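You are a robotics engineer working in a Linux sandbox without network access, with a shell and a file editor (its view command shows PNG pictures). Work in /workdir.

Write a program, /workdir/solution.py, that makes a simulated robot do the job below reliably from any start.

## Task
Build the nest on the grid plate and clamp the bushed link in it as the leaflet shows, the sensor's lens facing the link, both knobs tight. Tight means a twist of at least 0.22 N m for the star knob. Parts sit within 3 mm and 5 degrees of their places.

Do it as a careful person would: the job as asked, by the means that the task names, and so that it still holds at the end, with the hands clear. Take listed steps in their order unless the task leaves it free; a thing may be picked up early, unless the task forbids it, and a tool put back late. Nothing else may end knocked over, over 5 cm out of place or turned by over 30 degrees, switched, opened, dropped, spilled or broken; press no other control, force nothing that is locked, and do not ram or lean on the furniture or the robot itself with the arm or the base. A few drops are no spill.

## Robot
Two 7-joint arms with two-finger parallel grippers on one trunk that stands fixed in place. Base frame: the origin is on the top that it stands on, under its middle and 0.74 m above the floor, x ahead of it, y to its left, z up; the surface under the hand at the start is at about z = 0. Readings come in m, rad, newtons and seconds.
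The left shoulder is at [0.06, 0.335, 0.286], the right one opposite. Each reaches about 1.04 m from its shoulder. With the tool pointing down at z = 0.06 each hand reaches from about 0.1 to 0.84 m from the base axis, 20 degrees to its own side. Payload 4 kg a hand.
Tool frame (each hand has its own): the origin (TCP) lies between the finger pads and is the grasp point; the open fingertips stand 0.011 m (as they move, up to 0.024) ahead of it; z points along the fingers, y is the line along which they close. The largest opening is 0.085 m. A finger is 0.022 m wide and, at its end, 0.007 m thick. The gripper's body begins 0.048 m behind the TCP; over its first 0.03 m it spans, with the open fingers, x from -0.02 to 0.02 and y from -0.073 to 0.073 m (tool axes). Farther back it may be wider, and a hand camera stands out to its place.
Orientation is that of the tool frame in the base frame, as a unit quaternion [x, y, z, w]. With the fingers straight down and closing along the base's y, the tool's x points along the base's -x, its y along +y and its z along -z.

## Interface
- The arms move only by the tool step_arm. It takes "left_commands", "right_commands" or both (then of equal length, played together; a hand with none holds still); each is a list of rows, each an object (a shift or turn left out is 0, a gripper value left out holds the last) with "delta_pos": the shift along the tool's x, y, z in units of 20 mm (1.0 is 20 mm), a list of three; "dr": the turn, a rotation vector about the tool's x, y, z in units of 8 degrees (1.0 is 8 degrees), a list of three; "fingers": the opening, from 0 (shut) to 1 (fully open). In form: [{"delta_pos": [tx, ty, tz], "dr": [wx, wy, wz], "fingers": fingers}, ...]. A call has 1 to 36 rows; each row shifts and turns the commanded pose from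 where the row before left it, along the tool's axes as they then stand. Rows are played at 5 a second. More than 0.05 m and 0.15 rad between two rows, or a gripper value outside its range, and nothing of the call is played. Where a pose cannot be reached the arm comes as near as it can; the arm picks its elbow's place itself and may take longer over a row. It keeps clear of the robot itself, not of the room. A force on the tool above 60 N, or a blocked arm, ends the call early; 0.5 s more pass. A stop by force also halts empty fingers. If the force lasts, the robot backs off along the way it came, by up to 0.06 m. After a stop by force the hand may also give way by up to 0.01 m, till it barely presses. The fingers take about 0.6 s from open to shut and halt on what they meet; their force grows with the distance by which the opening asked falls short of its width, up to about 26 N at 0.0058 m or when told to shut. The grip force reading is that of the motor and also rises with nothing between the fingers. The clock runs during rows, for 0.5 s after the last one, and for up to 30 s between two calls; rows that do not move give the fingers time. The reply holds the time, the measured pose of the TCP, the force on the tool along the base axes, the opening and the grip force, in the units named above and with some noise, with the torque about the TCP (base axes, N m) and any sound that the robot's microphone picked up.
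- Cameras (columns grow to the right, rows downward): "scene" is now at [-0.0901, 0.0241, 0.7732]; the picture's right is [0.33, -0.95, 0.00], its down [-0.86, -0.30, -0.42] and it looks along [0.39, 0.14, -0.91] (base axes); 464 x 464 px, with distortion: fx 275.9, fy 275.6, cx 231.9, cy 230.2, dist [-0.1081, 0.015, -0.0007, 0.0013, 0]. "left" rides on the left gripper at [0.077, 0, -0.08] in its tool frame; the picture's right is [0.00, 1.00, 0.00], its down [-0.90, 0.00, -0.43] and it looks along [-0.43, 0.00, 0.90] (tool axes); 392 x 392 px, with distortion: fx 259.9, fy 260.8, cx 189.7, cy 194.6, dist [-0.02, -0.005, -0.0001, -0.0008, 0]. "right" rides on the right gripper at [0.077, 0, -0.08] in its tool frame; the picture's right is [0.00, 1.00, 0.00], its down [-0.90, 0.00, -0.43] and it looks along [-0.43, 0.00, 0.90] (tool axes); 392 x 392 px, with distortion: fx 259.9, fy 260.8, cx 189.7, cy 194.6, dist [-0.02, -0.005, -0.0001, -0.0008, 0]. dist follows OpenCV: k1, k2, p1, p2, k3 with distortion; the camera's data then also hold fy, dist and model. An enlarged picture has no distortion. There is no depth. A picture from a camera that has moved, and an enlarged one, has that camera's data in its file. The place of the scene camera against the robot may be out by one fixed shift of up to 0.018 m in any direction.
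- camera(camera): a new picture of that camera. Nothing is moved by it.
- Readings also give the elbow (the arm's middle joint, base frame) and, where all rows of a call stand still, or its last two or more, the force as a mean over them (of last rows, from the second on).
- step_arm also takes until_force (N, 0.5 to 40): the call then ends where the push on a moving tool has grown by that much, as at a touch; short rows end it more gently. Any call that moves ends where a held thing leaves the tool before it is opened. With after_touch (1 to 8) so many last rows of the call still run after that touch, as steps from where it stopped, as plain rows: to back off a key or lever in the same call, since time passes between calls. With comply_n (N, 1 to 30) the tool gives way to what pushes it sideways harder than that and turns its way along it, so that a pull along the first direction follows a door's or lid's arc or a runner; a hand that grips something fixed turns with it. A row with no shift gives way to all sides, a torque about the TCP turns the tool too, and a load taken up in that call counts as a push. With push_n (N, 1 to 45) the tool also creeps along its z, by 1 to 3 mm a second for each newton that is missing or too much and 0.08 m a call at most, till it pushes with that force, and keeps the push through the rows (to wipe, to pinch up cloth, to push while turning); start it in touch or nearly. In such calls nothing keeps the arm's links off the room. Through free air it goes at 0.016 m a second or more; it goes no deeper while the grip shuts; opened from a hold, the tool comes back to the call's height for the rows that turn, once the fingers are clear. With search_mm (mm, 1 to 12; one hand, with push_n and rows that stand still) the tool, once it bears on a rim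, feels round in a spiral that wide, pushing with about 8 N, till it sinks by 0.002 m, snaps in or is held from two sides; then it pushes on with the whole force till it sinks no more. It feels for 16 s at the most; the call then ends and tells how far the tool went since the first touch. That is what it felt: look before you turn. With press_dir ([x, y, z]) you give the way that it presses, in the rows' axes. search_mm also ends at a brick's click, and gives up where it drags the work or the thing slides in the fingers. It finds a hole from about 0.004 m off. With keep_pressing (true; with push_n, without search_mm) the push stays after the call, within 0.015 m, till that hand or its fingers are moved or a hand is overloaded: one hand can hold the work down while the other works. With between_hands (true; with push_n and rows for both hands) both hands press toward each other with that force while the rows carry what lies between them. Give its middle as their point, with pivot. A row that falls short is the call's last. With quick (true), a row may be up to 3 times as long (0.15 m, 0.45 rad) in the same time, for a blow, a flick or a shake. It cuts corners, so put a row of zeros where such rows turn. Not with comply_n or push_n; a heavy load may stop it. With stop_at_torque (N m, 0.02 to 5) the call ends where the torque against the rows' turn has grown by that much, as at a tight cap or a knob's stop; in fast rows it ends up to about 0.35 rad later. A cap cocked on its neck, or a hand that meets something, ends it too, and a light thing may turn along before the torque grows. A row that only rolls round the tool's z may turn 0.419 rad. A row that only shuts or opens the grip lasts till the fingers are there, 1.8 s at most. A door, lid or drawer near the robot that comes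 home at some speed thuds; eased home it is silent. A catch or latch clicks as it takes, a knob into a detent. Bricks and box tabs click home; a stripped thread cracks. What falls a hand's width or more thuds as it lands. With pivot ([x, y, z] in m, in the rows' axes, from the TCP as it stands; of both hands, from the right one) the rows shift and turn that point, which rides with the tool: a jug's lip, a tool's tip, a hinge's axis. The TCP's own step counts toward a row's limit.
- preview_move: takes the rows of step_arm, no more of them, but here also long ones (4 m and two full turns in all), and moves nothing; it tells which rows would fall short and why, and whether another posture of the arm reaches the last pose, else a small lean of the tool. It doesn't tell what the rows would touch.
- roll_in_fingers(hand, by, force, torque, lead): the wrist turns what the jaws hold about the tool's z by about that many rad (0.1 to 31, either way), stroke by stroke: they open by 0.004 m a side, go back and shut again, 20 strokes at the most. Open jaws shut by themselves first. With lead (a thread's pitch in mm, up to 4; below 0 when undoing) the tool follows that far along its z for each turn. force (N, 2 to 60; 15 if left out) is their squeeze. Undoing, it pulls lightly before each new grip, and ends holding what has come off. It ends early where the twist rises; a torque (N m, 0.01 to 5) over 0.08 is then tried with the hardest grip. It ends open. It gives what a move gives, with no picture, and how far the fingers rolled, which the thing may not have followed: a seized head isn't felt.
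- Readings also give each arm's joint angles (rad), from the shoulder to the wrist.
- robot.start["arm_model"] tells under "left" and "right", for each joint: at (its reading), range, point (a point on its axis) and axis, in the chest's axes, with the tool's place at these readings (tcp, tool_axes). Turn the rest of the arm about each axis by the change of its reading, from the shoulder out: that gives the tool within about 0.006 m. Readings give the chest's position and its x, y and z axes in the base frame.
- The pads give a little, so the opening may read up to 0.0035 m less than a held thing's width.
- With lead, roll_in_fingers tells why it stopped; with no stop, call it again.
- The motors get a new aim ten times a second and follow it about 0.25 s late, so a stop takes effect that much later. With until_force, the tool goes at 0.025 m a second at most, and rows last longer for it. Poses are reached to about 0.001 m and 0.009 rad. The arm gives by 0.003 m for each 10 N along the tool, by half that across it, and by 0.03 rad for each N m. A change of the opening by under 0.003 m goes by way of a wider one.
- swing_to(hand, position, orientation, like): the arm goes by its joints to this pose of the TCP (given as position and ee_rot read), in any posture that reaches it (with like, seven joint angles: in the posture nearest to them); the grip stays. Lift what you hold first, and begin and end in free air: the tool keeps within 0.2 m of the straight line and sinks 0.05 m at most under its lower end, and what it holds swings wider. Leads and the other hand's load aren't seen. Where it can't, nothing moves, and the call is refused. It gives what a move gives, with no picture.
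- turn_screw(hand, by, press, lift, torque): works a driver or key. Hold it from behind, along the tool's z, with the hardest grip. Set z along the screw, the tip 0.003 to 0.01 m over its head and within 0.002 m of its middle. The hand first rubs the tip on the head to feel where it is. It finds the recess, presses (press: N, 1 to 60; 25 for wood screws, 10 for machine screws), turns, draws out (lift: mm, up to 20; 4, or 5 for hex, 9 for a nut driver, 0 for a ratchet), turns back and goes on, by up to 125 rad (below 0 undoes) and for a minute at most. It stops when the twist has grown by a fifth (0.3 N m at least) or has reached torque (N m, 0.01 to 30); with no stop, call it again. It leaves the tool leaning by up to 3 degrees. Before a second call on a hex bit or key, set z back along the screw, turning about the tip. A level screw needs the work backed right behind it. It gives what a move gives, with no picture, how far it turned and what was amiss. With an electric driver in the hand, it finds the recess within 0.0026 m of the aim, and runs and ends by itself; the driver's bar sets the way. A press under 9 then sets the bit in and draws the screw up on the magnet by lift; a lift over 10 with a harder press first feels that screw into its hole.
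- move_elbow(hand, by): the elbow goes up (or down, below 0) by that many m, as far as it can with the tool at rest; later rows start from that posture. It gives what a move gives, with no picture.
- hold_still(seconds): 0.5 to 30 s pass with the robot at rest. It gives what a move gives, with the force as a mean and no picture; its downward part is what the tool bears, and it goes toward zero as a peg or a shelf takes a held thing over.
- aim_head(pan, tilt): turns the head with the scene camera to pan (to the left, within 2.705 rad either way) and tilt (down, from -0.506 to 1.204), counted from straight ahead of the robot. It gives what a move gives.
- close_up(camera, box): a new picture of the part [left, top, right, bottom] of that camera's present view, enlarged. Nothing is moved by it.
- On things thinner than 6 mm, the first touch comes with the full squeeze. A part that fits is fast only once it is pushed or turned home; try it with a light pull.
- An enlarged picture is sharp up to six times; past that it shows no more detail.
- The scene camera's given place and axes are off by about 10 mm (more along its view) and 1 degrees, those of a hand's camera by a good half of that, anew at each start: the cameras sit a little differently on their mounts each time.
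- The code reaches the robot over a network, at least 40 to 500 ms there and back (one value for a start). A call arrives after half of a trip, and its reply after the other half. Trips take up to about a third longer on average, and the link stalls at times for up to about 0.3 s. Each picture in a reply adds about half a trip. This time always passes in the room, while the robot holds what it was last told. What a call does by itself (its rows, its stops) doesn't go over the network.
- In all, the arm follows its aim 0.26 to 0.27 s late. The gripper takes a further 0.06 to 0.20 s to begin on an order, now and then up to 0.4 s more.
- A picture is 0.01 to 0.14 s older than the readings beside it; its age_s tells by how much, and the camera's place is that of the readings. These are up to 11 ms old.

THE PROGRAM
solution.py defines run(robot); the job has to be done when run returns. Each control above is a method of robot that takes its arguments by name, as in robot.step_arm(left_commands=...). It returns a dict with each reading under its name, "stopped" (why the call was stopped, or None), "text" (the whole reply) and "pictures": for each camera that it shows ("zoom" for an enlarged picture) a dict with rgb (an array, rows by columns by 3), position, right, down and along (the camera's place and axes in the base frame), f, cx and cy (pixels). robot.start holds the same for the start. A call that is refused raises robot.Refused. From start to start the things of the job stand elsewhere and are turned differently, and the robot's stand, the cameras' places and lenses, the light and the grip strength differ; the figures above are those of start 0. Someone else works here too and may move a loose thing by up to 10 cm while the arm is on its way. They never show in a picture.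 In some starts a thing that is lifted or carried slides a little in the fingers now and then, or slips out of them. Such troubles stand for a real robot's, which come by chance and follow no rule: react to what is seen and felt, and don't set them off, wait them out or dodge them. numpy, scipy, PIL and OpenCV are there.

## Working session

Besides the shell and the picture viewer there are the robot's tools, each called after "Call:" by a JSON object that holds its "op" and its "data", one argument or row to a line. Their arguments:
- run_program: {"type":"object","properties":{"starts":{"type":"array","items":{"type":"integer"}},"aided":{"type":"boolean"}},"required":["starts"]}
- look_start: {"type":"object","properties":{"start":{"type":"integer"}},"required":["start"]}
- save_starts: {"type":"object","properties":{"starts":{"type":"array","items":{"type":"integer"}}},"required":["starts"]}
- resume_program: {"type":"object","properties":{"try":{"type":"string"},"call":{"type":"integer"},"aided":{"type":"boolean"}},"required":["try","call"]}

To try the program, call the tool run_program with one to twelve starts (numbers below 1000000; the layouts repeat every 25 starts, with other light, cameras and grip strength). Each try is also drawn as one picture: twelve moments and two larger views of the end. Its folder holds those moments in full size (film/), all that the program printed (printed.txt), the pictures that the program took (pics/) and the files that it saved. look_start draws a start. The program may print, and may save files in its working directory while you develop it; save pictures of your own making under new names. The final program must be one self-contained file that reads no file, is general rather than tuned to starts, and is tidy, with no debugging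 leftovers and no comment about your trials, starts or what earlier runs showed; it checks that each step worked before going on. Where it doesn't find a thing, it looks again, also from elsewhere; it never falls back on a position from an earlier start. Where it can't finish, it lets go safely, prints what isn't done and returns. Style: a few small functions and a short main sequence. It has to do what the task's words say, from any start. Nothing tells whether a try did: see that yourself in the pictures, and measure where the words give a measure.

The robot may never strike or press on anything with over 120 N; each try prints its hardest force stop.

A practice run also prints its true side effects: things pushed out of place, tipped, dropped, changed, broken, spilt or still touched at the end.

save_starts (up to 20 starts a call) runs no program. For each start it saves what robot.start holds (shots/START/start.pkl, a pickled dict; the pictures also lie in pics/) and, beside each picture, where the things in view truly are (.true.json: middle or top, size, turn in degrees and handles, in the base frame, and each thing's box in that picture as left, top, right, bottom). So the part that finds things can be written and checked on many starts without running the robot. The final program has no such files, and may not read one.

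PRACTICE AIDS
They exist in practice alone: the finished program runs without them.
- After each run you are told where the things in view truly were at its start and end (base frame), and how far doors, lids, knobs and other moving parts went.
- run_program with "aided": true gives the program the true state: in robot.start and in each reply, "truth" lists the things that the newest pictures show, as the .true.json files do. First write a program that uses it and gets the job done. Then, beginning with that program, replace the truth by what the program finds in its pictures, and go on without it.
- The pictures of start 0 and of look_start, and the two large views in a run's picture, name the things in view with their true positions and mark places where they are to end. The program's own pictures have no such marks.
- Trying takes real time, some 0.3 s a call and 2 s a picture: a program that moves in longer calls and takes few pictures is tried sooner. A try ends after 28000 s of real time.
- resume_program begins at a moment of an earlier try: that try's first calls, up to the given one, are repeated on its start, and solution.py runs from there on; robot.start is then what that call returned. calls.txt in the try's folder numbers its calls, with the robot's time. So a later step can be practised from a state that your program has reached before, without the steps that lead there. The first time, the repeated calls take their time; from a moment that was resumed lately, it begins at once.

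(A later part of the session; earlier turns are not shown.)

```bash
cd /workdir; cat src/30_arm.py src/40_cell.py
```

```text
# ---------------------------------------------------------------- the gripper's bulk

FULL_OPENING = 85 * MM
DOWN = turn("y", 180)
CAMERA = shift(0.077, 0, -0.08) @ turn("y", -25.46) @ turn("z", 90)


def tip_ahead(opening):
    """How far the fingertips stand ahead of the TCP."""
    return np.sqrt(0.0575 ** 2 - (opening / 2 - 0.0055) ** 2) - 0.0328


def gripper_balls(opening):
    """Balls in the tool frame that cover the fingers, the linkage, the camera and the wrist."""
    face, tip = opening / 2 / MM, tip_ahead(opening) / MM
    skin = [(0, 0), (4, 0), (7.5, 0), (7.5, 4), (14, 7), (14, 14), (14, 22), (14, 30), (14, 38),
            (0, 6), (0, 14), (0, 25), (0, 38), (7, 12), (7, 25)]
    half = [(x, face + y, tip - z, 0) for y, z in skin for x in (-11, -5.5, 0, 5.5, 11)]
    for t in np.linspace(0, 1, 5):
        half += [(x, (face + 9) * (1 - t) + 13 * t, (tip - 44) * (1 - t) - 77 * t, 8) for x in (-13, 0, 13)]
        half += [(x, (face + 26) * (1 - t) + 64 * t, (tip - 51) * (1 - t) - 80 * t, 9) for x in (-6, 6)]
    half += [(0, face + 18, tip - 46, 9), (0, 14, -67, 21), (0, 26, -88, 23), (62, 30, -160, 28)]
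    body = [(82, 0, -97, 27), (55, 0, -110, 20), (-38, 0, -95, 25), (-38, 0, -115, 25), (62, 0, -160, 28)]
    body += [(0, 0, z, 43) for z in (-125, -155)] + [(0, 0, z, 52) for z in (-195, -235, -275, -310)]
    return np.array(half + [(x, -y, z, r) for x, y, z, r in half] + body) * MM


def fingers(tool, opening):
    """What hides things from the hand's own camera."""
    face, tip = opening / 2 / MM, tip_ahead(opening) / MM
    half = [(-12, 12, face - 0.3, face + 9, tip - 38, tip + 2), (-10, 10, face + 6, face + 16, tip - 40, tip - 4),
            (-21, 21, face + 2, face + 19, tip - 75, tip - 37), (-13, 13, face + 9, 77, -90, tip - 41)]
    boxes = half + [(a, b, -d, -c, e, f) for a, b, c, d, e, f in half] + [(-21, 21, -43, 43, -100, -47)]
    return Thing("fingers", tool, shape=Shape((), boxes))


def outline_balls(thing, pose):
    """A thing's bulk in that pose, as points on its edges."""
    points = place(pose, thing.shape.edges[::3, :3])
    return np.c_[points, np.zeros(len(points))]


# ---------------------------------------------------------------- an arm's geometry

class Linkage:
    """Forward and inverse kinematics of one arm, for many postures at once."""

    def __init__(self, start, side):
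        model = start["arm_model"][side]
        chest = shift(*start["chest position"])
        chest[:3, :3] = np.array(start["chest axes"]).T
        self.points = place(chest, np.array(model["point"]))
        self.axes = unit(np.array(model["axis"]) @ chest[:3, :3].T)
        self.rest = np.array(model["at"])
        self.low, self.high = np.array(model["range"]).T + np.array([[0.06], [-0.06]])
        tool = shift(*model["tcp"])
        tool[:3, :3] = Rotation.from_matrix(np.array(model["tool_axes"]).T).as_matrix()
        self.tool = chest @ tool
        self.screws = np.zeros((7, 4, 4))
        self.screws[:, :3, :3] = np.cross(np.eye(3), self.axes[:, None])
        self.screws[:, :3, 3] = np.cross(self.points, self.axes)

    def chain(self, joints):
        """Tool poses, joint points and joint axes."""
        angles = (joints - self.rest)[..., None, None]
        frames = np.eye(4) + np.sin(angles) * self.screws + (1 - np.cos(angles)) * (self.screws @ self.screws)
        for i in range(1, 7):
            frames[:, i] = frames[:, i - 1] @ frames[:, i]
        points = (frames[..., :3, :3] @ self.points[..., None])[..., 0] + frames[..., :3, 3]
        return frames[:, 6] @ self.tool, points, (frames[..., :3, :3] @ self.axes[..., None])[..., 0]

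    def elbow_up(self, goals):
        """Rough postures with the elbow high, facing the goals."""
        wrists = goals[:, :3, 3] - 0.31 * goals[:, :3, 2] - self.points[1]
        joints = np.tile([0, 0.5, 0, 1.6, 0, 1.0, 0], (len(goals), 1))
        joints[:, 0] = self.axes[0, 2] * np.arctan2(wrists[:, 1], wrists[:, 0])
        poses, _, axes = self.chain(joints)
        x, wanted = poses[:, :3, 0], goals[:, :3, 0]
        joints[:, 6] = np.arctan2(np.sum(np.cross(x, wanted) * axes[:, 6], 1), np.sum(x * wanted, 1))
        return joints

    def solve(self, goals, near=None):
        """Postures for the tool poses, and which of them get there."""
        goals = np.reshape(goals, (-1, 4, 4))
        joints = self.elbow_up(goals) if near is None else np.broadcast_to(near, (len(goals), 7)).copy()
        for round_ in range(16):
            poses, points, axes = self.chain(joints)
            left = goals[:, :3, :3] @ poses[:, :3, :3].transpose(0, 2, 1)
            twist = (left - left.transpose(0, 2, 1))[:, (2, 0, 1), (1, 2, 0)]
            twist /= np.sqrt(np.maximum(1 + np.trace(left, axis1=1, axis2=2), 1e-6))[:, None]
            miss = np.hstack([goals[:, :3, 3] - poses[:, :3, 3], 0.3 * twist])
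            slopes = np.concatenate([np.cross(axes, poses[:, None, :3, 3] - points), 0.3 * axes], -1)
            relax = -joints * (0, 0, 0.4, 0, 0.15, 0, 0) * (near is None and round_ < 11)
            rest = miss - np.einsum("kji,kj->ki", slopes, relax)
            pull = np.linalg.solve(slopes.transpose(0, 2, 1) @ slopes + 4e-4 * np.eye(6), rest[..., None])
            step = (slopes @ pull)[..., 0] + relax
            joints = joints + step / np.maximum(np.abs(step).max(1, keepdims=True) / 0.4, 1)
            joints[:, :6] = np.clip(joints[:, :6], self.low[:6], self.high[:6])
            if np.abs(step).max() < 1e-3:
                break
        if near is None:
            joints[:, 6] = (joints[:, 6] + np.pi) % (2 * np.pi) - np.pi
        return joints, (np.linalg.norm(miss, axis=1) < 1.5 * MM) & (np.abs(joints[:, 6]) < 2.85)

    def limb_balls(self, joints):
        """Balls along the upper arm and the forearm."""
        points = self.chain(joints)[1]
        t = np.linspace(0, 1, 8)[:, None]
        middles = np.concatenate([points[:, i, None] * (1 - t) + points[:, i + 2, None] * t for i in (1, 3)], 1)
        return np.concatenate([middles, np.full(middles.shape[:2] + (1,), 0.058)], -1)


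def strain(joints):
    """How awkward postures are: near a joint's end, near a straight joint, or twisted."""
    over = lambda values, limit, width: np.maximum(values - limit, 0) / width
    return (over(np.abs(joints[:, 6]), 1.9, 0.5) ** 2 + over(joints[:, 3], 2.3, 0.12) ** 2
            + over(-joints[:, 3], -0.8, 0.3) ** 2 + over(-joints[:, 5], -0.5, 0.2) ** 2
            + over(joints[:, 5], 1.8, 0.12) ** 2 + over(np.abs(joints[:, 4]), 0.8, 0.5) ** 2
            + over(np.abs(joints[:, 0]), 2.5, 0.3) ** 2)


def between(a, b, count):
    """Poses on the straight way from a to b, b included."""
    spin = twist_of(inverse(a) @ b)[3:]
    poses = np.array([a @ nudge([0, 0, 0, *(spin * t)]) for t in np.arange(1, count + 1) / count])
    poses[:, :3, 3] = np.linspace(a[:3, 3], b[:3, 3], count + 1)[1:]
    return poses


# ---------------------------------------------------------------- finding a way

HOVER = 0.05        # how far above its goal the hand stops to look
CRUISE = 0.085      # the height above which the hand and its load travel
LEVERS = np.array([0.7, 0.7, 0.5, 0.55, 0.3, 0.35, 0.15])      # how far each joint moves the hand per radian


class Way:
    """The search for joint moves between two postures that keep a margin from everything."""

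    def __init__(self, arm, ends, margin):
        self.arm, self.ends, self.margin = arm, ends, margin
        self.tools, self.end_gaps = arm.linkage.chain(ends)[0], self.gaps(ends)

    def lowest(self, tools):
        return (carried(self.arm.balls(), tools) @ (0, 0, 1, -1)).min(1)

    def gaps(self, joints):
        """The arm's gaps, and one more that keeps it high."""
        return np.c_[self.arm.gaps(joints), 0.025 + 0.4 * (self.lowest(self.arm.linkage.chain(joints)[0]) - CRUISE)]

    def advance(self, a, b):
        """The last clear posture on the move from a to b. Near a cramped end less room will do."""
        count = int(np.linalg.norm((b - a) * LEVERS) / min(0.02, 1.5 * self.margin)) + 2
        postures = np.linspace(a, b, count)
        for first in range(1, count, 12):
            chunk = postures[first:first + 12]
            away = np.linalg.norm(self.arm.linkage.chain(chunk)[0][:, None, :3, 3] - self.tools[:, :3, 3], axis=-1)
            wanted = np.minimum(self.end_gaps - 2 * MM + 10 * self.margin * away[..., None], self.margin).min(1)
            blocked = (self.gaps(chunk) < wanted).any(1)
            if blocked.any():
                return postures[first + blocked.argmax() - 1]
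        return b

    def clear(self, stops):
        return all(self.advance(a, b) is b for a, b in zip(stops, stops[1:]))

    def plain(self):
        """The direct move, or one that rises, crosses and comes down."""
        options = [list(self.ends)]
        for height in CRUISE + np.array([0.01, 0.04, 0.09, 0.16]):
            lifted = [shift(z=max(height - low, 0)) @ tool for tool, low in zip(self.tools, self.lowest(self.tools))]
            options.append([self.ends[0], *self.arm.linkage.solve(lifted, self.ends)[0], self.ends[1]])
        return next(filter(self.clear, options), None)

    def grow(self, tree, target):
        """Extends the nearest of the tree's paths toward a posture."""
        path = min(tree, key=lambda path: np.linalg.norm((path[-1] - target) * LEVERS))
        reached = self.advance(path[-1], target)
        if reached is target or np.abs(reached - path[-1]).max() > 0.01:
            path = path + [reached]
            tree.append(path)
        return path

    def winding(self):
        """A way found by growing a tree of random moves from each end until the two meet."""
        trees, linkage, chance = [[[end]] for end in self.ends], self.arm.linkage, self.arm.cell.chance
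        for count in range(300):
            share = chance.uniform(0, 1, 7)
            spread = chance.uniform(0.1, 0.8) * np.array([1, 0.8, 1, 0.8, 1, 1, 2.5])
            target = self.ends[0] * share + self.ends[1] * (1 - share) + chance.normal(0, spread)
            path = self.grow(trees[count % 2], np.clip(target, linkage.low + 0.03, linkage.high - 0.03))
            back = self.grow(trees[1 - count % 2], path[-1])
            if back[-1] is path[-1]:
                return (path + back[-2::-1])[::-1 if count % 2 else 1]
        return None

    def shortened(self, stops):
        """The way without the stops that can be left out."""
        if len(stops) <= 2:
            return stops
        last = next((i for i in range(len(stops) - 1, 1, -1) if self.clear([stops[0], stops[i]])), 1)
        return stops[:1] + self.shortened(stops[last:])


def find_way(arm, joints):
    """The postures by which the arm gets to this one, with as much room as can be had; or None."""
    wide, narrow, tight = (Way(arm, np.array([arm.joints, joints]), margin * MM) for margin in (25, 13, 6))
    for way, method in ((wide, Way.plain), (narrow, Way.plain), (narrow, Way.winding), (tight, Way.winding)):
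        if stops := method(way):
            return way.shortened(stops)
    return None


# ---------------------------------------------------------------- an arm's moves and looks

class Arm:
    def __init__(self, cell, side):
        self.cell, self.side = cell, side
        self.linkage = Linkage(cell.robot.start, side)
        self.mount, self.white = np.eye(4), np.full(3, 170.0)
        self.load = None            # the held thing,
        self.grip = None            # its pose in the tool frame
        self.hold = None            # and the way it was taken
        self.aim = self.pose        # the commanded pose, from which rows count
        self.rest = self.joints     # its posture while the other arm works
        self.parked = False
        self.failures = []          # tool poses at which something did not work

    def reading(self, name):
        return np.array(self.cell.readings[f"{self.side}_{name}"])

    @property
    def pose(self):
        pose = shift(*self.reading("position"))
        pose[:3, :3] = Rotation.from_quat(self.reading("ee_rot")).as_matrix()
        return pose

    @property
    def joints(self):
        return self.reading("joint angles")

    @property
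    def opening(self):
        return float(np.clip(self.reading("opening"), 0, FULL_OPENING))

    @property
    def other(self):
        return next(arm for arm in self.cell.arms if arm is not self)

    def balls(self):
        balls = gripper_balls(self.opening)
        return balls if self.load is None else np.vstack([balls, outline_balls(self.load, self.grip)])

    def bulk(self, joints, balls=None):
        """Balls that cover the arm, its hand and its load in each of the postures."""
        hand = carried(self.balls() if balls is None else balls, self.linkage.chain(joints)[0])
        return np.concatenate([self.linkage.limb_balls(joints), hand], 1)

    def limbs(self):
        """The large balls of the arm as it stands."""
        balls = self.bulk(self.joints[None])[0]
        return balls[balls[:, 3] > 7 * MM] + (0, 0, 0, 5 * MM)

    def gaps(self, joints, balls=None, but=None):
        """The gaps (postures, things) that the arm keeps from the things, itself and the other arm."""
        bulk = self.bulk(joints, balls)
        gaps = [clearance(bulk[:, 3:], [thing for thing in self.cell.obstacles() if thing not in (self.load, but)])]
        other = self.other.bulk(self.other.rest[None])
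        large = bulk[:, bulk[0, :, 3] > 20 * MM]
        for a, b in ((bulk[:, :5], large[:, 16:]), (other[:, other[0, :, 3] > 20 * MM] + (0, 0, 0, 0.02), large)):
            spans = np.sqrt(sum((a[:, :, None, i] - b[:, None, :, i]) ** 2 for i in range(3)))
            gaps.append((spans - a[:, :, None, 3] - b[:, None, :, 3]).min((1, 2))[:, None])
        return np.hstack(gaps)

    def command(self, name, **arguments):
        """Any control but plain rows; after it, rows count from where the tool is."""
        stopped = self.cell.call(name, hand=self.side, **arguments)["stopped"]
        self.aim, self.parked = self.pose, False
        self.feel_load(stopped)
        return stopped

    def correct_grip(self, grip):
        self.grip, self.hold = grip, self.hold._replace(pose=inverse(grip))

    def feel_load(self, stopped):
        if self.load is not None and (self.opening < 2 * MM or "left the tool" in str(stopped)):
            part, self.load = self.load, None
            part.pose = self.pose @ self.grip
            self.cell.lose(part)
            raise Trouble(f"the {part.kind} slipped out of the fingers")

    def play(self, poses, opening=None, rests=0, **options):
        """Leads the tool through the poses, a row each. Returns why it stopped early, if it did."""
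        poses = list(poses)
        poses += [poses[-1] if poses else self.aim] * rests
        self.parked, stopped = False, None
        for first in range(0, len(poses), 36):
            chunk = poses[first:first + 36]
            steps = [twist_of(inverse(a) @ b) for a, b in zip([self.aim] + chunk, chunk)]
            rows = [{"delta_pos": (step[:3] / 0.02).round(6).tolist(),
                     "dr": (step[3:] / np.radians(8)).round(6).tolist()} for step in steps]
            if opening is not None and first == 0:
                rows[0]["fingers"] = float(np.clip(opening / FULL_OPENING, 0, 1))
            stopped = self.cell.call("step_arm", **{f"{self.side}_commands": rows}, **options)["stopped"]
            astray = stopped or "push_n" in options or self.off(chunk[-1]) > 4 * MM
            self.aim = self.pose if astray else chunk[-1] @ nudge(0.25 * twist_of(inverse(chunk[-1]) @ self.pose))
            self.feel_load(stopped)
            if stopped:
                break
        return stopped

    def glide(self, goal, step=0.02, **options):
        """Moves on a straight line and comes to rest."""
        way = twist_of(inverse(self.aim) @ goal)
        count = int(max(np.linalg.norm(way[:3]) / step, np.linalg.norm(way[3:]) / 0.06)) + 1
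        return self.play(between(self.aim, goal, count), rests=2, **options)

    def off(self, goal):
        """How far the tool is from a pose, with its turn counted at a finger's length."""
        miss = twist_of(inverse(self.pose) @ goal)
        return max(np.linalg.norm(miss[:3]), 0.07 * np.linalg.norm(miss[3:]))

    def swing(self, start, end, goal=None):
        """Moves the joints straight from posture to posture, in halves if that is far or is refused.

        Returns why it stopped early, if it did.
        """
        moves = np.abs(end - start)
        if moves[:6].max() < 1:
            tool = self.linkage.chain(end[None])[0][0] if goal is None else goal
            try:
                return self.command("swing_to", position=tool[:3, 3].tolist(), like=end.tolist(),
                                    orientation=Rotation.from_matrix(tool[:3, :3]).as_quat().tolist())
            except Refusal:
                if moves.max() < 0.2:
                    raise
        return self.swing(start, (start + end) / 2) or self.swing((start + end) / 2, end, goal)

    def follow(self, stops, goal=None):
        """Swings from stop to stop; if the arm meets something, it goes back to the last one."""
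        for last, stop in zip(stops, stops[1:]):
            if stopped := self.swing(last, stop, goal if stop is stops[-1] else None):
                self.swing(self.joints, last)
                raise Trouble(f"the {self.side} arm was held up: {stopped}")

    def travel(self, goal, joints=None):
        """Goes to a pose by a free way and comes to rest there."""
        stops = find_way(self, self.linkage.solve(goal)[0][0] if joints is None else joints)
        try:
            if stops is None:
                raise Trouble(f"the {self.side} arm found no way to {np.round(goal[:3, 3], 3)}")
            self.follow(stops, goal)
        except Trouble:
            self.failures.append(goal)
            raise

    def set_fingers(self, opening):
        self.play([], opening, rests=1)

    def withdraw(self, opening):
        """Opens the fingers and rises straight up."""
        self.set_fingers(opening)
        self.glide(shift(z=HOVER) @ self.aim, 0.01)

    def park(self):
        """Draws the arm clear of the work: to its own side, or upright if there is no room there."""
        if self.parked:
            return
        outward = self.linkage.axes[0, 2] * np.sign(self.linkage.points[0, 1])
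        folded, upright = (2.05, 1.0, (80, 100, 60, 120)), (0.35, 1.8, (80, 40, 0, -40, -65))
        postures = np.array([[outward * np.radians(azimuth), 0.1, 0, elbow, 0, wrist, 0]
                             for elbow, wrist, azimuths in (folded, upright) for azimuth in azimuths])
        for joints in postures[self.gaps(postures).min(1) > 0.03]:
            if stops := find_way(self, joints):
                try:
                    self.follow(stops)
                except Refusal:
                    continue
                self.rest, self.parked = self.joints, True
                return
        raise Trouble(f"the {self.side} arm has no place to wait")

    def look(self, at=None, reach=None):
        """A picture from the hand's camera, enlarged to the given reach round a point."""
        lens = View(self.cell.robot.start["pictures"][self.side])
        lens.pose = self.pose @ CAMERA @ self.mount
        view = View(self.cell.picture(self.side, lens, at, reach))
        view.tool = view.given @ inverse(CAMERA)
        view.tool[:3, 3] = self.reading("position")
        view.given = view.tool @ CAMERA
        view.pose = view.given @ self.mount
        view.white, view.hand = self.white, [fingers(view.tool, self.opening)]
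        view.limbs = np.vstack([self.linkage.limb_balls(self.joints[None])[0, :12], self.other.limbs()])
        return view


# ---------------------------------------------------------------- the work cell

def note(text):
    print(text, flush=True)


class Cell:
    """The robot and what is known of its surroundings."""

    def __init__(self, robot):
        self.robot = robot
        self.readings = dict(robot.start)
        self.arms = [Arm(self, side) for side in ("left", "right")]
        self.mount, self.white = np.eye(4), np.full(3, 170.0)
        self.chance = np.random.default_rng(0)
        self.plate = None
        self.room = []          # the fixed things round the robot
        self.parts = []         # the loose things whose poses are known
        self.trails = []        # where things were last before they got lost
        self.stopovers = []     # where parts were set down on their way to their seats
        self.fixtures = [Thing("slab", turn("y", 90)), Thing("pole", shift(z=0.1) @ turn("y", -16)),
                         Thing("mast", turn("z", np.degrees(self.readings["head pan, tilt"][0])))]
        self.fixtures += [Thing("shoulder", shift(*arm.linkage.points[0, :2])) for arm in self.arms]

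    def call(self, name, **arguments):
        try:
            reply = getattr(self.robot, name)(**arguments)
        except self.robot.Refused as refusal:
            raise Refusal(f"{name} was refused: {refusal}") from refusal
        self.readings.update(reply)
        return reply

    def obstacles(self):
        return self.fixtures + self.room + self.parts

    def of_kind(self, kind):
        return [part for part in self.parts if part.kind == kind]

    def missing(self):
        return [kind for kind in KINDS if len(self.of_kind(kind)) < KINDS[kind].count]

    def lose(self, part):
        self.parts.remove(part)
        self.trails.append(part.middle)

    def picture(self, camera, lens, at=None, reach=None):
        if at is None:
            return self.call("camera", camera=camera)["pictures"][camera]
        size = len(lens.rgb)
        half = np.clip(reach * lens.scale(at), size / 12, size / 2)
        u, v = np.clip(lens.project(np.array(at)), half, size - half)
        box = [float(edge) for edge in (u - half, v - half, u + half, v + half)]
        return self.call("close_up", camera=camera, box=box)["pictures"]["zoom"]

    def look(self, at=None, reach=None):
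        """A picture from the scene camera, enlarged to the given reach round a point."""
        lens = View(self.robot.start["pictures"]["scene"], self.mount)
        view = View(self.picture("scene", lens, at, reach), self.mount)
        view.white, view.limbs = self.white, np.vstack([arm.limbs() for arm in self.arms])
        return view
```

```bash
cd /workdir; cat src/80_steps.py; cat dev/rec.py; cat dev/x12.py | tail -40
```

```text
# ---------------------------------------------------------------- taking a part

def sight(cell, arm, part):
    """Checks from above that the part is still there, and where exactly."""
    study(cell, arm, arm.look())
    if part in cell.parts:
        share, seen = refit(cell, part, [close_up(arm, part)], 3 * MM if part.upright else MM)
        if share > FAINT:
            part.pose = seen.pose if KINDS[part.kind].period == 360 else nearest_twin(part.kind, seen.pose, part.pose)
            return
        cell.lose(part)
    raise Trouble(f"the {part.kind} is not where it was")


def take(cell, plan):
    """Grips the part."""
    _, part, arm, hold, _ = plan
    arm.other.park()
    if abs(arm.opening - hold.opening) > 1.5 * MM:
        arm.set_fingers(hold.opening)
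    arm.travel(shift(z=HOVER) @ part.pose @ hold.pose)
    sight(cell, arm, part)
    goal = part.pose @ hold.pose
    if arm.off(shift(z=HOVER) @ goal) > 0.02 or np.isinf(hand_costs(cell, part, hold, goal[None], np.inf)[0]):
        raise Trouble(f"the {part.kind} needs another grip")
    arm.glide(shift(z=0.03) @ goal, 0.01)
    touched = arm.glide(goal, 5 * MM, until_force=5)
    if arm.off(goal) < (3 if touched else 7) * MM:
        arm.set_fingers(0)
    if not 0.5 * hold.width < arm.opening < min(hold.width + 3 * MM, hold.opening - MM):
        arm.failures.append(goal)
        cell.lose(part)
        arm.withdraw(hold.opening)
        raise Trouble(f"the fingers did not close on the {part.kind}")
    # The jaws centre and square the part; the other errors of the tool's pose stay in the grip.
    errors = twist_of(inverse(arm.pose) @ goal) * (1, 0, 1, 0, 1, part.kind == "link")
    arm.load, arm.hold, arm.grip = part, hold, nudge(errors) @ inverse(hold.pose)


def pinched(arm, grip):
    """Whether the part, held so, is about as wide between the pads as they stand apart."""
    x, y, z = place(grip, arm.load.shape.skin).T
    spans = [y[(np.abs(x) < 11 * MM + margin) & (z < tip_ahead(arm.opening) + margin)] for margin in (-3 * MM, 3 * MM)]
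    least, most = (np.ptp(span) if len(span) else 0 for span in spans)
    return least - 6 * MM < arm.opening < most + 3 * MM


def feel_grip(arm):
    """If the opening no longer fits the grip, takes the part to have slid down to where it does."""
    down = -arm.pose[2, :3] * (1, 0, 1)
    if not pinched(arm, arm.grip):
        grips = [shift(*drop * down) @ arm.grip for drop in np.arange(0, 0.06, 2 * MM)]
        if grips := [grip for grip in grips if pinched(arm, grip)]:
            arm.correct_grip(grips[len(grips) // 2])


def grip_guesses(arm, view):
    """Poses that the held part may have slid or rolled into, the likeliest first."""
    kind, middle = arm.load.kind, place(arm.grip, arm.load.shape.middle)
    lines = {tuple(line[:3, :3].round(3).ravel()): line[:3, :3] for line, *_ in GRIPS[kind]}
    attitudes = [arm.grip[:3, :3]] + [(line @ DOWN[:3, :3]).T for line in lines.values()]
    poses = []
    for attitude in attitudes:
        for tilt in range(0, 360, 6):
            pose = turn("y", tilt)
            pose[:3, :3] = pose[:3, :3] @ attitude
            pose = shift(*middle) @ pose @ shift(*-arm.load.shape.middle)
            pose[1, 3] *= attitude is attitudes[0]      # the jaws centre what they square
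            poses.append(view.tool @ pose)
    slides = lattice(0.016, 2 * MM)[:, (0, 2, 1)] @ view.tool[:3, :3].T
    found = scan(arm.load.shape, poses, [view], slides, 2 * MM, KINDS[kind].tint)
    return [pose for _, pose in found if pinched(arm, inverse(view.tool) @ pose)][:8]


def see_grip(arm):
    """Looks at the held part and corrects the grip if it has shifted. Returns whether it had."""
    part, before = arm.load, arm.grip
    feel_grip(arm)
    view = arm.look(place(arm.pose @ arm.grip, part.shape.middle), part.shape.radius + 0.02)
    expected = view.tool @ arm.grip
    spreads = np.array([4 * MM, MM, 4 * MM, 0.02, 0.15, {"link": 0.08, "knob": 0.3}.get(part.kind, 0.02)])
    merit = lambda pair: pair[1]

    def fit_from(start, spreads=spreads, reaches=COARSE):
        pose, share = fit(part.shape, start, [view], spreads, reaches, view.tool)
        return pose, share * pinched(arm, inverse(view.tool) @ pose)

    pose, share = fit_from(expected, spreads * (0.1, 0.5, 0.1, 0.5, 0.1, 1), FINE)
    pose, share = max((pose, share + 0.05), fit_from(expected), key=merit)
    if share < SURE:
        pose, share = max([(pose, share + 0.08), *map(fit_from, grip_guesses(arm, view))], key=merit)
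    if share < LIKELY:
        raise Trouble(f"the {part.kind} does not show well in the fingers")
    pose = nearest_twin(part.kind, pose, expected)
    points = part.shape.edges[:, :3] * (1 if KINDS[part.kind].period >= 180 else UP)
    moves = np.linalg.norm(view.project(place(pose, points)) - view.project(place(expected, points)), axis=1)
    if moves.max() / view.scale(pose[:3, 3]) > 1.5 * MM:
        arm.correct_grip(inverse(view.tool) @ pose)
    return arm.grip is not before


# ---------------------------------------------------------------- putting it down

def bring(arm, goals):
    """Carries the held part to just above its best goal. Returns that goal and whether it is the seat."""
    part = arm.load
    for _ in range(3):
        cost, index = best_goal(arm, part, arm.hold, goals, goals.costs.max() + 50)
        if np.isinf(cost):
            break
        target, seating = goals.poses[index], index < goals.seats
        arm.travel(shift(z=ENTRY[part.kind] * seating + 0.025) @ target @ inverse(arm.grip))
        if not seating or not see_grip(arm):
            return target, seating
    raise Trouble(f"the {part.kind} cannot be put down as it is held")


def let_go(arm):
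    part, arm.load = arm.load, None
    part.pose = arm.pose @ arm.grip
    arm.withdraw(arm.hold.opening)
    return part


def set_down(cell, arm, target):
    """Lowers the held part until it stands on something, and leaves it there."""
    goal = target @ inverse(arm.grip)
    arm.glide(shift(z=-0.025) @ goal, 4 * MM, until_force=3)
    part = let_go(arm)
    cell.stopovers.append(part.middle)
    part.upright = lean(target) < 3 and abs(part.pose[2, 3]) < 3 * MM
    if part.upright:
        part.pose = shift(*part.pose[:2, 3]) @ turn("z", heading(part.pose))
    else:
        cell.lose(part)
        inspect(cell, part)


def press_home(arm, target):
    """Lowers the held part into its seat, feeling for the way in. Lifts it off again if that fails."""
    entry, depth = ENTRY[arm.load.kind], THREAD * (arm.load.kind == "knob")
    height = lambda: (arm.pose @ arm.grip)[2, 3] - target[2, 3]
    goal = target @ inverse(arm.grip)
    arm.glide(shift(z=entry + 4 * MM) @ goal, 0.01)
    arm.glide(shift(z=-1.5 * MM) @ goal, 2 * MM, until_force=6)
    for feeling in ({}, {"search_mm": 3}, {"search_mm": 3}):
        if height() > depth + 1.5 * MM:
            arm.play([], rests=3, push_n=9, press_dir=(-arm.pose[2, :3]).tolist(), **feeling)
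    if height() > depth + (1.5 if depth else 4.5) * MM:     # a smaller gap may be a slide in the fingers
        arm.failures.append(goal)
        arm.glide(shift(z=entry + 0.025 - height()) @ arm.aim, 5 * MM)
        return False
    centred = shift(z=height() + 0.3 * MM) @ goal
    if not depth and arm.off(centred) > 1.2 * MM:
        arm.glide(centred, MM, until_force=9)
    return True


def tighten(arm, target):
    """Spins the held knob down its stud until the twist rises to the torque."""
    knob, arm.load = arm.load, None
    for _ in range(8):
        stopped = arm.command("roll_in_fingers", by=20, force=20, torque=KNOB_TORQUE, lead=THREAD_PITCH)
        knob.pose = target @ shift(z=(arm.pose @ arm.grip)[2, 3] - target[2, 3])
        tight = "torque asked" in str(stopped)
        if tight or apart(knob.pose, target) > ENTRY["knob"] or knob.pose[2, 3] < target[2, 3] - 3 * MM:
            break
    arm.withdraw(arm.opening)
    return tight


def misfit(cell, part, seat, views):
    """What the views show to be wrong with a part in its seat; None if nothing is."""
    part.pose, part.upright, period = seat, False, KINDS[part.kind].period
    middle, reading = part.middle, refit(cell, part, views, 2 * MM)
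    if reading.share < SURE and period >= 180:
        spins = [seat @ turn("z", yaw) for yaw in range(-90, 90, 2)]
        part.pose = scan(part.shape, spins, views, np.zeros((1, 3)), 2 * MM, KINDS[part.kind].tint)[0][1]
        reading = max(reading, refit(cell, part, views, 2 * MM), key=lambda reading: reading.share)
    share, seen = reading
    yaw = (heading(inverse(seat) @ seen.pose) + period / 2) % period - period / 2 if period >= 180 else 0
    play = (3.5 if part.kind == "knob" else 2.3) * MM
    askew = np.linalg.norm(seen.middle - middle) > play or lean(seen.pose) > 4 or abs(yaw) > 3.5
    part.pose = seen.pose if askew else seat
    return "is not in its seat" if share < FAINT else "sits askew" if askew else None


def check_seat(cell, part, seat, view):
    """What is wrong with a part in its seat, if a second look from two sides bears it out."""
    fault = misfit(cell, part, seat, [view])
    if fault and (views := two_views(cell, part.middle, part.shape.radius + 0.015)):
        fault = misfit(cell, part, seat, views)
    if fault == "is not in its seat":
        cell.lose(part)
    return fault


def settle(cell, arm, target):
    """Leaves the held part in its seat and looks whether it sits well there."""
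    part = arm.load
    tight = tighten(arm, target) if part.kind == "knob" else let_go(arm)
    fault = check_seat(cell, part, target, close_up(arm, Thing(part.kind, target)))
    if fault or not tight:
        raise Trouble(f"the {part.kind} {fault or 'is not tight'}")
    part.placed = True


def review(cell):
    """Before clamping, looks whether the parts that can turn in their seats still point the right way."""
    for part in cell.of_kind("sensor") + cell.of_kind("strap"):
        stack = [part] + lying_on(cell, part)
        arm = all(other.kind != "knob" for other in stack) and vantage(cell, part.middle, 0.2)
        if arm and (fault := check_seat(cell, part, part.pose, close_up(arm, part))):
            for other in stack:
                other.placed = False
            raise Trouble(f"the {part.kind} {fault}")


def deliver(cell, arm, goals):
    """Brings the gripped part into its seat, or to a stopover from where it can be taken better."""
    part = arm.load
    if part.kind == "knob" and goals.seats and apart(part.pose, goals.poses[0]) < THREAD - MM:
        return settle(cell, arm, goals.poses[0])        # it is on its thread already
    arm.glide(shift(z=HOVER) @ part.pose @ arm.hold.pose, 0.01)
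    for _ in range(3):
        see_grip(arm)
        target, seating = bring(arm, goals)
        if not seating:
            return set_down(cell, arm, target)
        if press_home(arm, target):
            return settle(cell, arm, target)
    raise Trouble(f"the {part.kind} would not go home")


def unload(cell, arm):
    """Frees a hand of its part: on an open spot if it gets there, else straight down."""
    for drop in (0, 3 * MM, 8 * MM, 16 * MM):
        arm.load.pose = arm.pose @ arm.grip
        goals = goals_for(cell, arm.load, None, 0)
        try:
            return set_down(cell, arm, bring(arm, goals._replace(poses=shift(z=drop) @ goals.poses))[0])
        except Trouble as trouble:
            note(f"While freeing the {arm.side} hand: {trouble}")
            if arm.load is None:
                return None
    return set_down(cell, arm, shift(z=-arm.pose[2, 3]) @ arm.pose @ arm.grip)


def locate(cell, kind):
    """Looks for whatever got lost. Returns whether a loose part of the kind is known."""
    for _ in range(2):
        if cell.trails or all(part.placed for part in cell.of_kind(kind)):
            search(cell)
    return not all(part.placed for part in cell.of_kind(kind))


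def open_seats(cell):
    """The seats that are still to be filled, in their order."""
    return [(kind, pose) for kind, pose in SEATS
            if not any(part.placed and apart(part.pose, cell.plate.pose @ pose) < MM for part in cell.of_kind(kind))]


def install(cell, kind, pose):
    """Fills one seat, whatever regrips and searches that takes, unless an earlier one falls open."""
    for attempt in range(16):
        try:
            for arm in cell.arms:
                if arm.load is not None:
                    unload(cell, arm)
            if open_seats(cell)[0][1] is not pose:
                return
            if not locate(cell, kind):
                break
            if kind == "knob":
                review(cell)
            plan = next_plan(cell, kind, cell.plate.pose @ pose, attempt)
            take(cell, plan)
            deliver(cell, plan.arm, plan.goals)
            if plan.part.placed:
                note(f"A {kind} is in its place.")
                return
        except Trouble as trouble:
            note(f"Another go at the {kind}: {trouble}")
    raise Trouble(f"no {kind} could be brought to its seat")


def stand_down(cell):
    """Empties the hands and takes them clear of the work."""
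    for arm in cell.arms:
        try:
            if arm.load is not None:
                unload(cell, arm)
            arm.park()
        except Trouble as trouble:
            note(f"While standing down: {trouble}")

# ---- dev only
import pickle as _pk, time as _tm
np.set_printoptions(suppress=True,linewidth=200,precision=3)
LOG=[]; TRUTH={}
def _keep(cam,v,cell):
    v.cam=cam
    LOG.append(dict(cam=cam,tag=TAG[0],pic=LASTPIC[0],given=v.given.copy(),pose=v.pose.copy(),tool=getattr(v,'tool',None),t=cell.readings['t'],
        rd={k:x for k,x in cell.readings.items() if k not in('pictures','arm_model','text')},
        things=[(t.kind,t.pose.copy(),t.placed,t.upright) for t in cell.obstacles()],white=v.white,
        grips={a.side:(a.load.kind,a.grip.copy()) for a in cell.arms if a.load is not None}))
    return v
TAG=['']; LASTPIC=[None]
_pic=Cell.picture
def _p(self,*a,**k):
    LASTPIC[0]=_pic(self,*a,**k); return LASTPIC[0]
Cell.picture=_p
_al=Arm.look
Arm.look=lambda self,*a,**k:_keep(self.side,_al(self,*a,**k),self.cell)
_cl=Cell.look
Cell.look=lambda self,*a,**k:_keep('scene',_cl(self,*a,**k),self)
_tr=Arm.travel
def _travel(self,goal,joints=None,*a,**k):
    t=self.cell.readings['t']; _tr(self,goal,joints,*a,**k)
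    dbg('  travel',self.side,goal[:3,3],'off %.1f'%(self.off(goal)*1000),'dt %.1f'%(self.cell.readings['t']-t),'' if joints is None else 'dq %.2f'%np.abs(joints-self.reading('joint angles')).max())
Arm.travel=_travel
DBG=open('debug.txt','w'); T0=_tm.time(); CELL=[None]
def dbg(*a): print('%5.0f %5.0f %3d'%(_tm.time()-T0,CELL[0].readings['t'] if CELL[0] else 0,len(LOG)),*a,file=DBG,flush=True)
_ci=Cell.__init__
def _init(self,robot): _ci(self,robot); CELL[0]=self
Cell.__init__=_init
def note(text):
    dbg('NOTE',text)
    if not text.startswith('A '): print('%.0f'%CELL[0].readings['t'],text[:150])
def brief(x):
    if isinstance(x,Plan): return 'plan %s %s cost %.1f hold %.1f slant %.0f w%.0f open %.0f'%(brief(x.part),x.arm.side,x.cost,x.hold.cost,180-lean(x.part.pose@x.hold.pose),x.hold.width*1000,x.hold.opening*1000)
    if isinstance(x,Thing): return '%s%s l%.0f h%.0f'%(x.kind,np.round(x.middle*1000,1),lean(x.pose),heading(x.pose))
    if isinstance(x,Reading): return '%.2f %s'%(x.share,brief(x.thing))
    if type(x).__name__=='Goals': return ''
    if isinstance(x,(list,tuple)) and type(x).__name__!='Plan': return '['+', '.join(map(brief,x))+']'
    if isinstance(x,Arm): return x.side
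    if isinstance(x,(str,bool,np.bool_,int,type(None))): return str(x)
    if isinstance(x,float): return '%.4g'%x
    if type(x).__name__=='Plan': return 'plan %s %s cost %.1f hold %.1f slant %.0f w%.0f open %.0f'%(brief(x.part),x.arm.side,x.cost,x.hold.cost,180-lean(x.part.pose@x.hold.pose),x.hold.width*1000,x.hold.opening*1000)
    return ''
def traced(name,enter=True):
    f=globals()[name]
    def g(*a,**k):
        old=TAG[0]
        if enter: TAG[0]=name; dbg('>',name,*[brief(x) for x in a])
        try: r=f(*a,**k)
        finally: TAG[0]=old
        if r is not None: dbg('<',name,brief(r))
        return r
    globals()[name]=g
def save(cell,**k):
    _pk.dump(dict(log=LOG,mounts={a.side:a.mount for a in cell.arms},scene=cell.mount,plate=cell.plate.pose,start=cell.robot.start,final=[(t.kind,t.pose,t.placed,t.upright) for t in cell.obstacles()],**k),open('log.pkl','wb'))
def call(self,name,**a):
    NC[0]+=1
    r=_call(self,name,**a)
    if name not in('camera','close_up') and (TAG[0] in('take','set_down','press_home','tighten') or r['stopped']):
        s='left' if 'left_commands' in a else a.get('hand','right')
        dbg('      #%d'%NC[0],name,{k:v for k,v in a.items() if 'commands' not in k and k not in('hand','press_dir','position','like','orientation')},np.round(np.array(r[s+'_position'])*1000,1),'F',r[s+'_force'],'open %.1f'%(r[s+'_opening']*1000),str(r['stopped'])[:170])
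    return r
Cell.call=call
_run=run
def run(robot):
    try: _run(robot)
    finally:
        save(CELL[0]); print('t',CELL[0].readings['t'],'real %.0f'%(_tm.time()-T0),'calls',NC[0])

def knob_yaw(arm,y):
    r=arm.cell.call('camera',camera=arm.side)
    return [(t['yaw'],t['centre'][2]) for t in r.get('truth',[]) if 'knob' in t['name'] and abs(t['centre'][1]-y)<.01]
_run2=run
def run(robot):
    _run2(robot); cell=CELL[0]
    for part,(k,s) in [(min(cell.of_kind('knob'),key=lambda p:apart(p.pose,cell.plate.pose@s)),(k,s)) for k,s in SEATS[-2:]]:
        seat=part.pose.copy(); part.placed=False; part.upright=False; y=seat[1,3]
        for _ in range(4):
            plan=plan_transfer(cell,part,holds('knob'),Goals(np.array([seat@turn('z',a) for a in ROUND]),np.zeros(24),24),50)
            try: take(cell,plan); break
            except Trouble as t: print(t)
        arm=plan.arm; arm.load=None
        base=arm.aim.copy(); p0=arm.pose.copy()
        arm.play([base],rests=6); t0=arm.reading('torque')[2]
        for sign in (1,-1):
            out=[]
            for a in range(0,12):
                arm.play([base@turn('z',sign*a)],rests=4)
                tq=arm.reading('torque')[2]-t0
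                out.append('%d:%.2f%s'%(sign*a,tq,knob_yaw(arm,y) if a%2==0 or abs(tq)>.27 else ''))
                if abs(tq)>0.27: break
            print('knob y %.2f'%y,' '.join(out))
            arm.play([base],rests=3)
        arm.withdraw(0.05); part.placed=True; part.pose=seat
    stand_down(cell)
```

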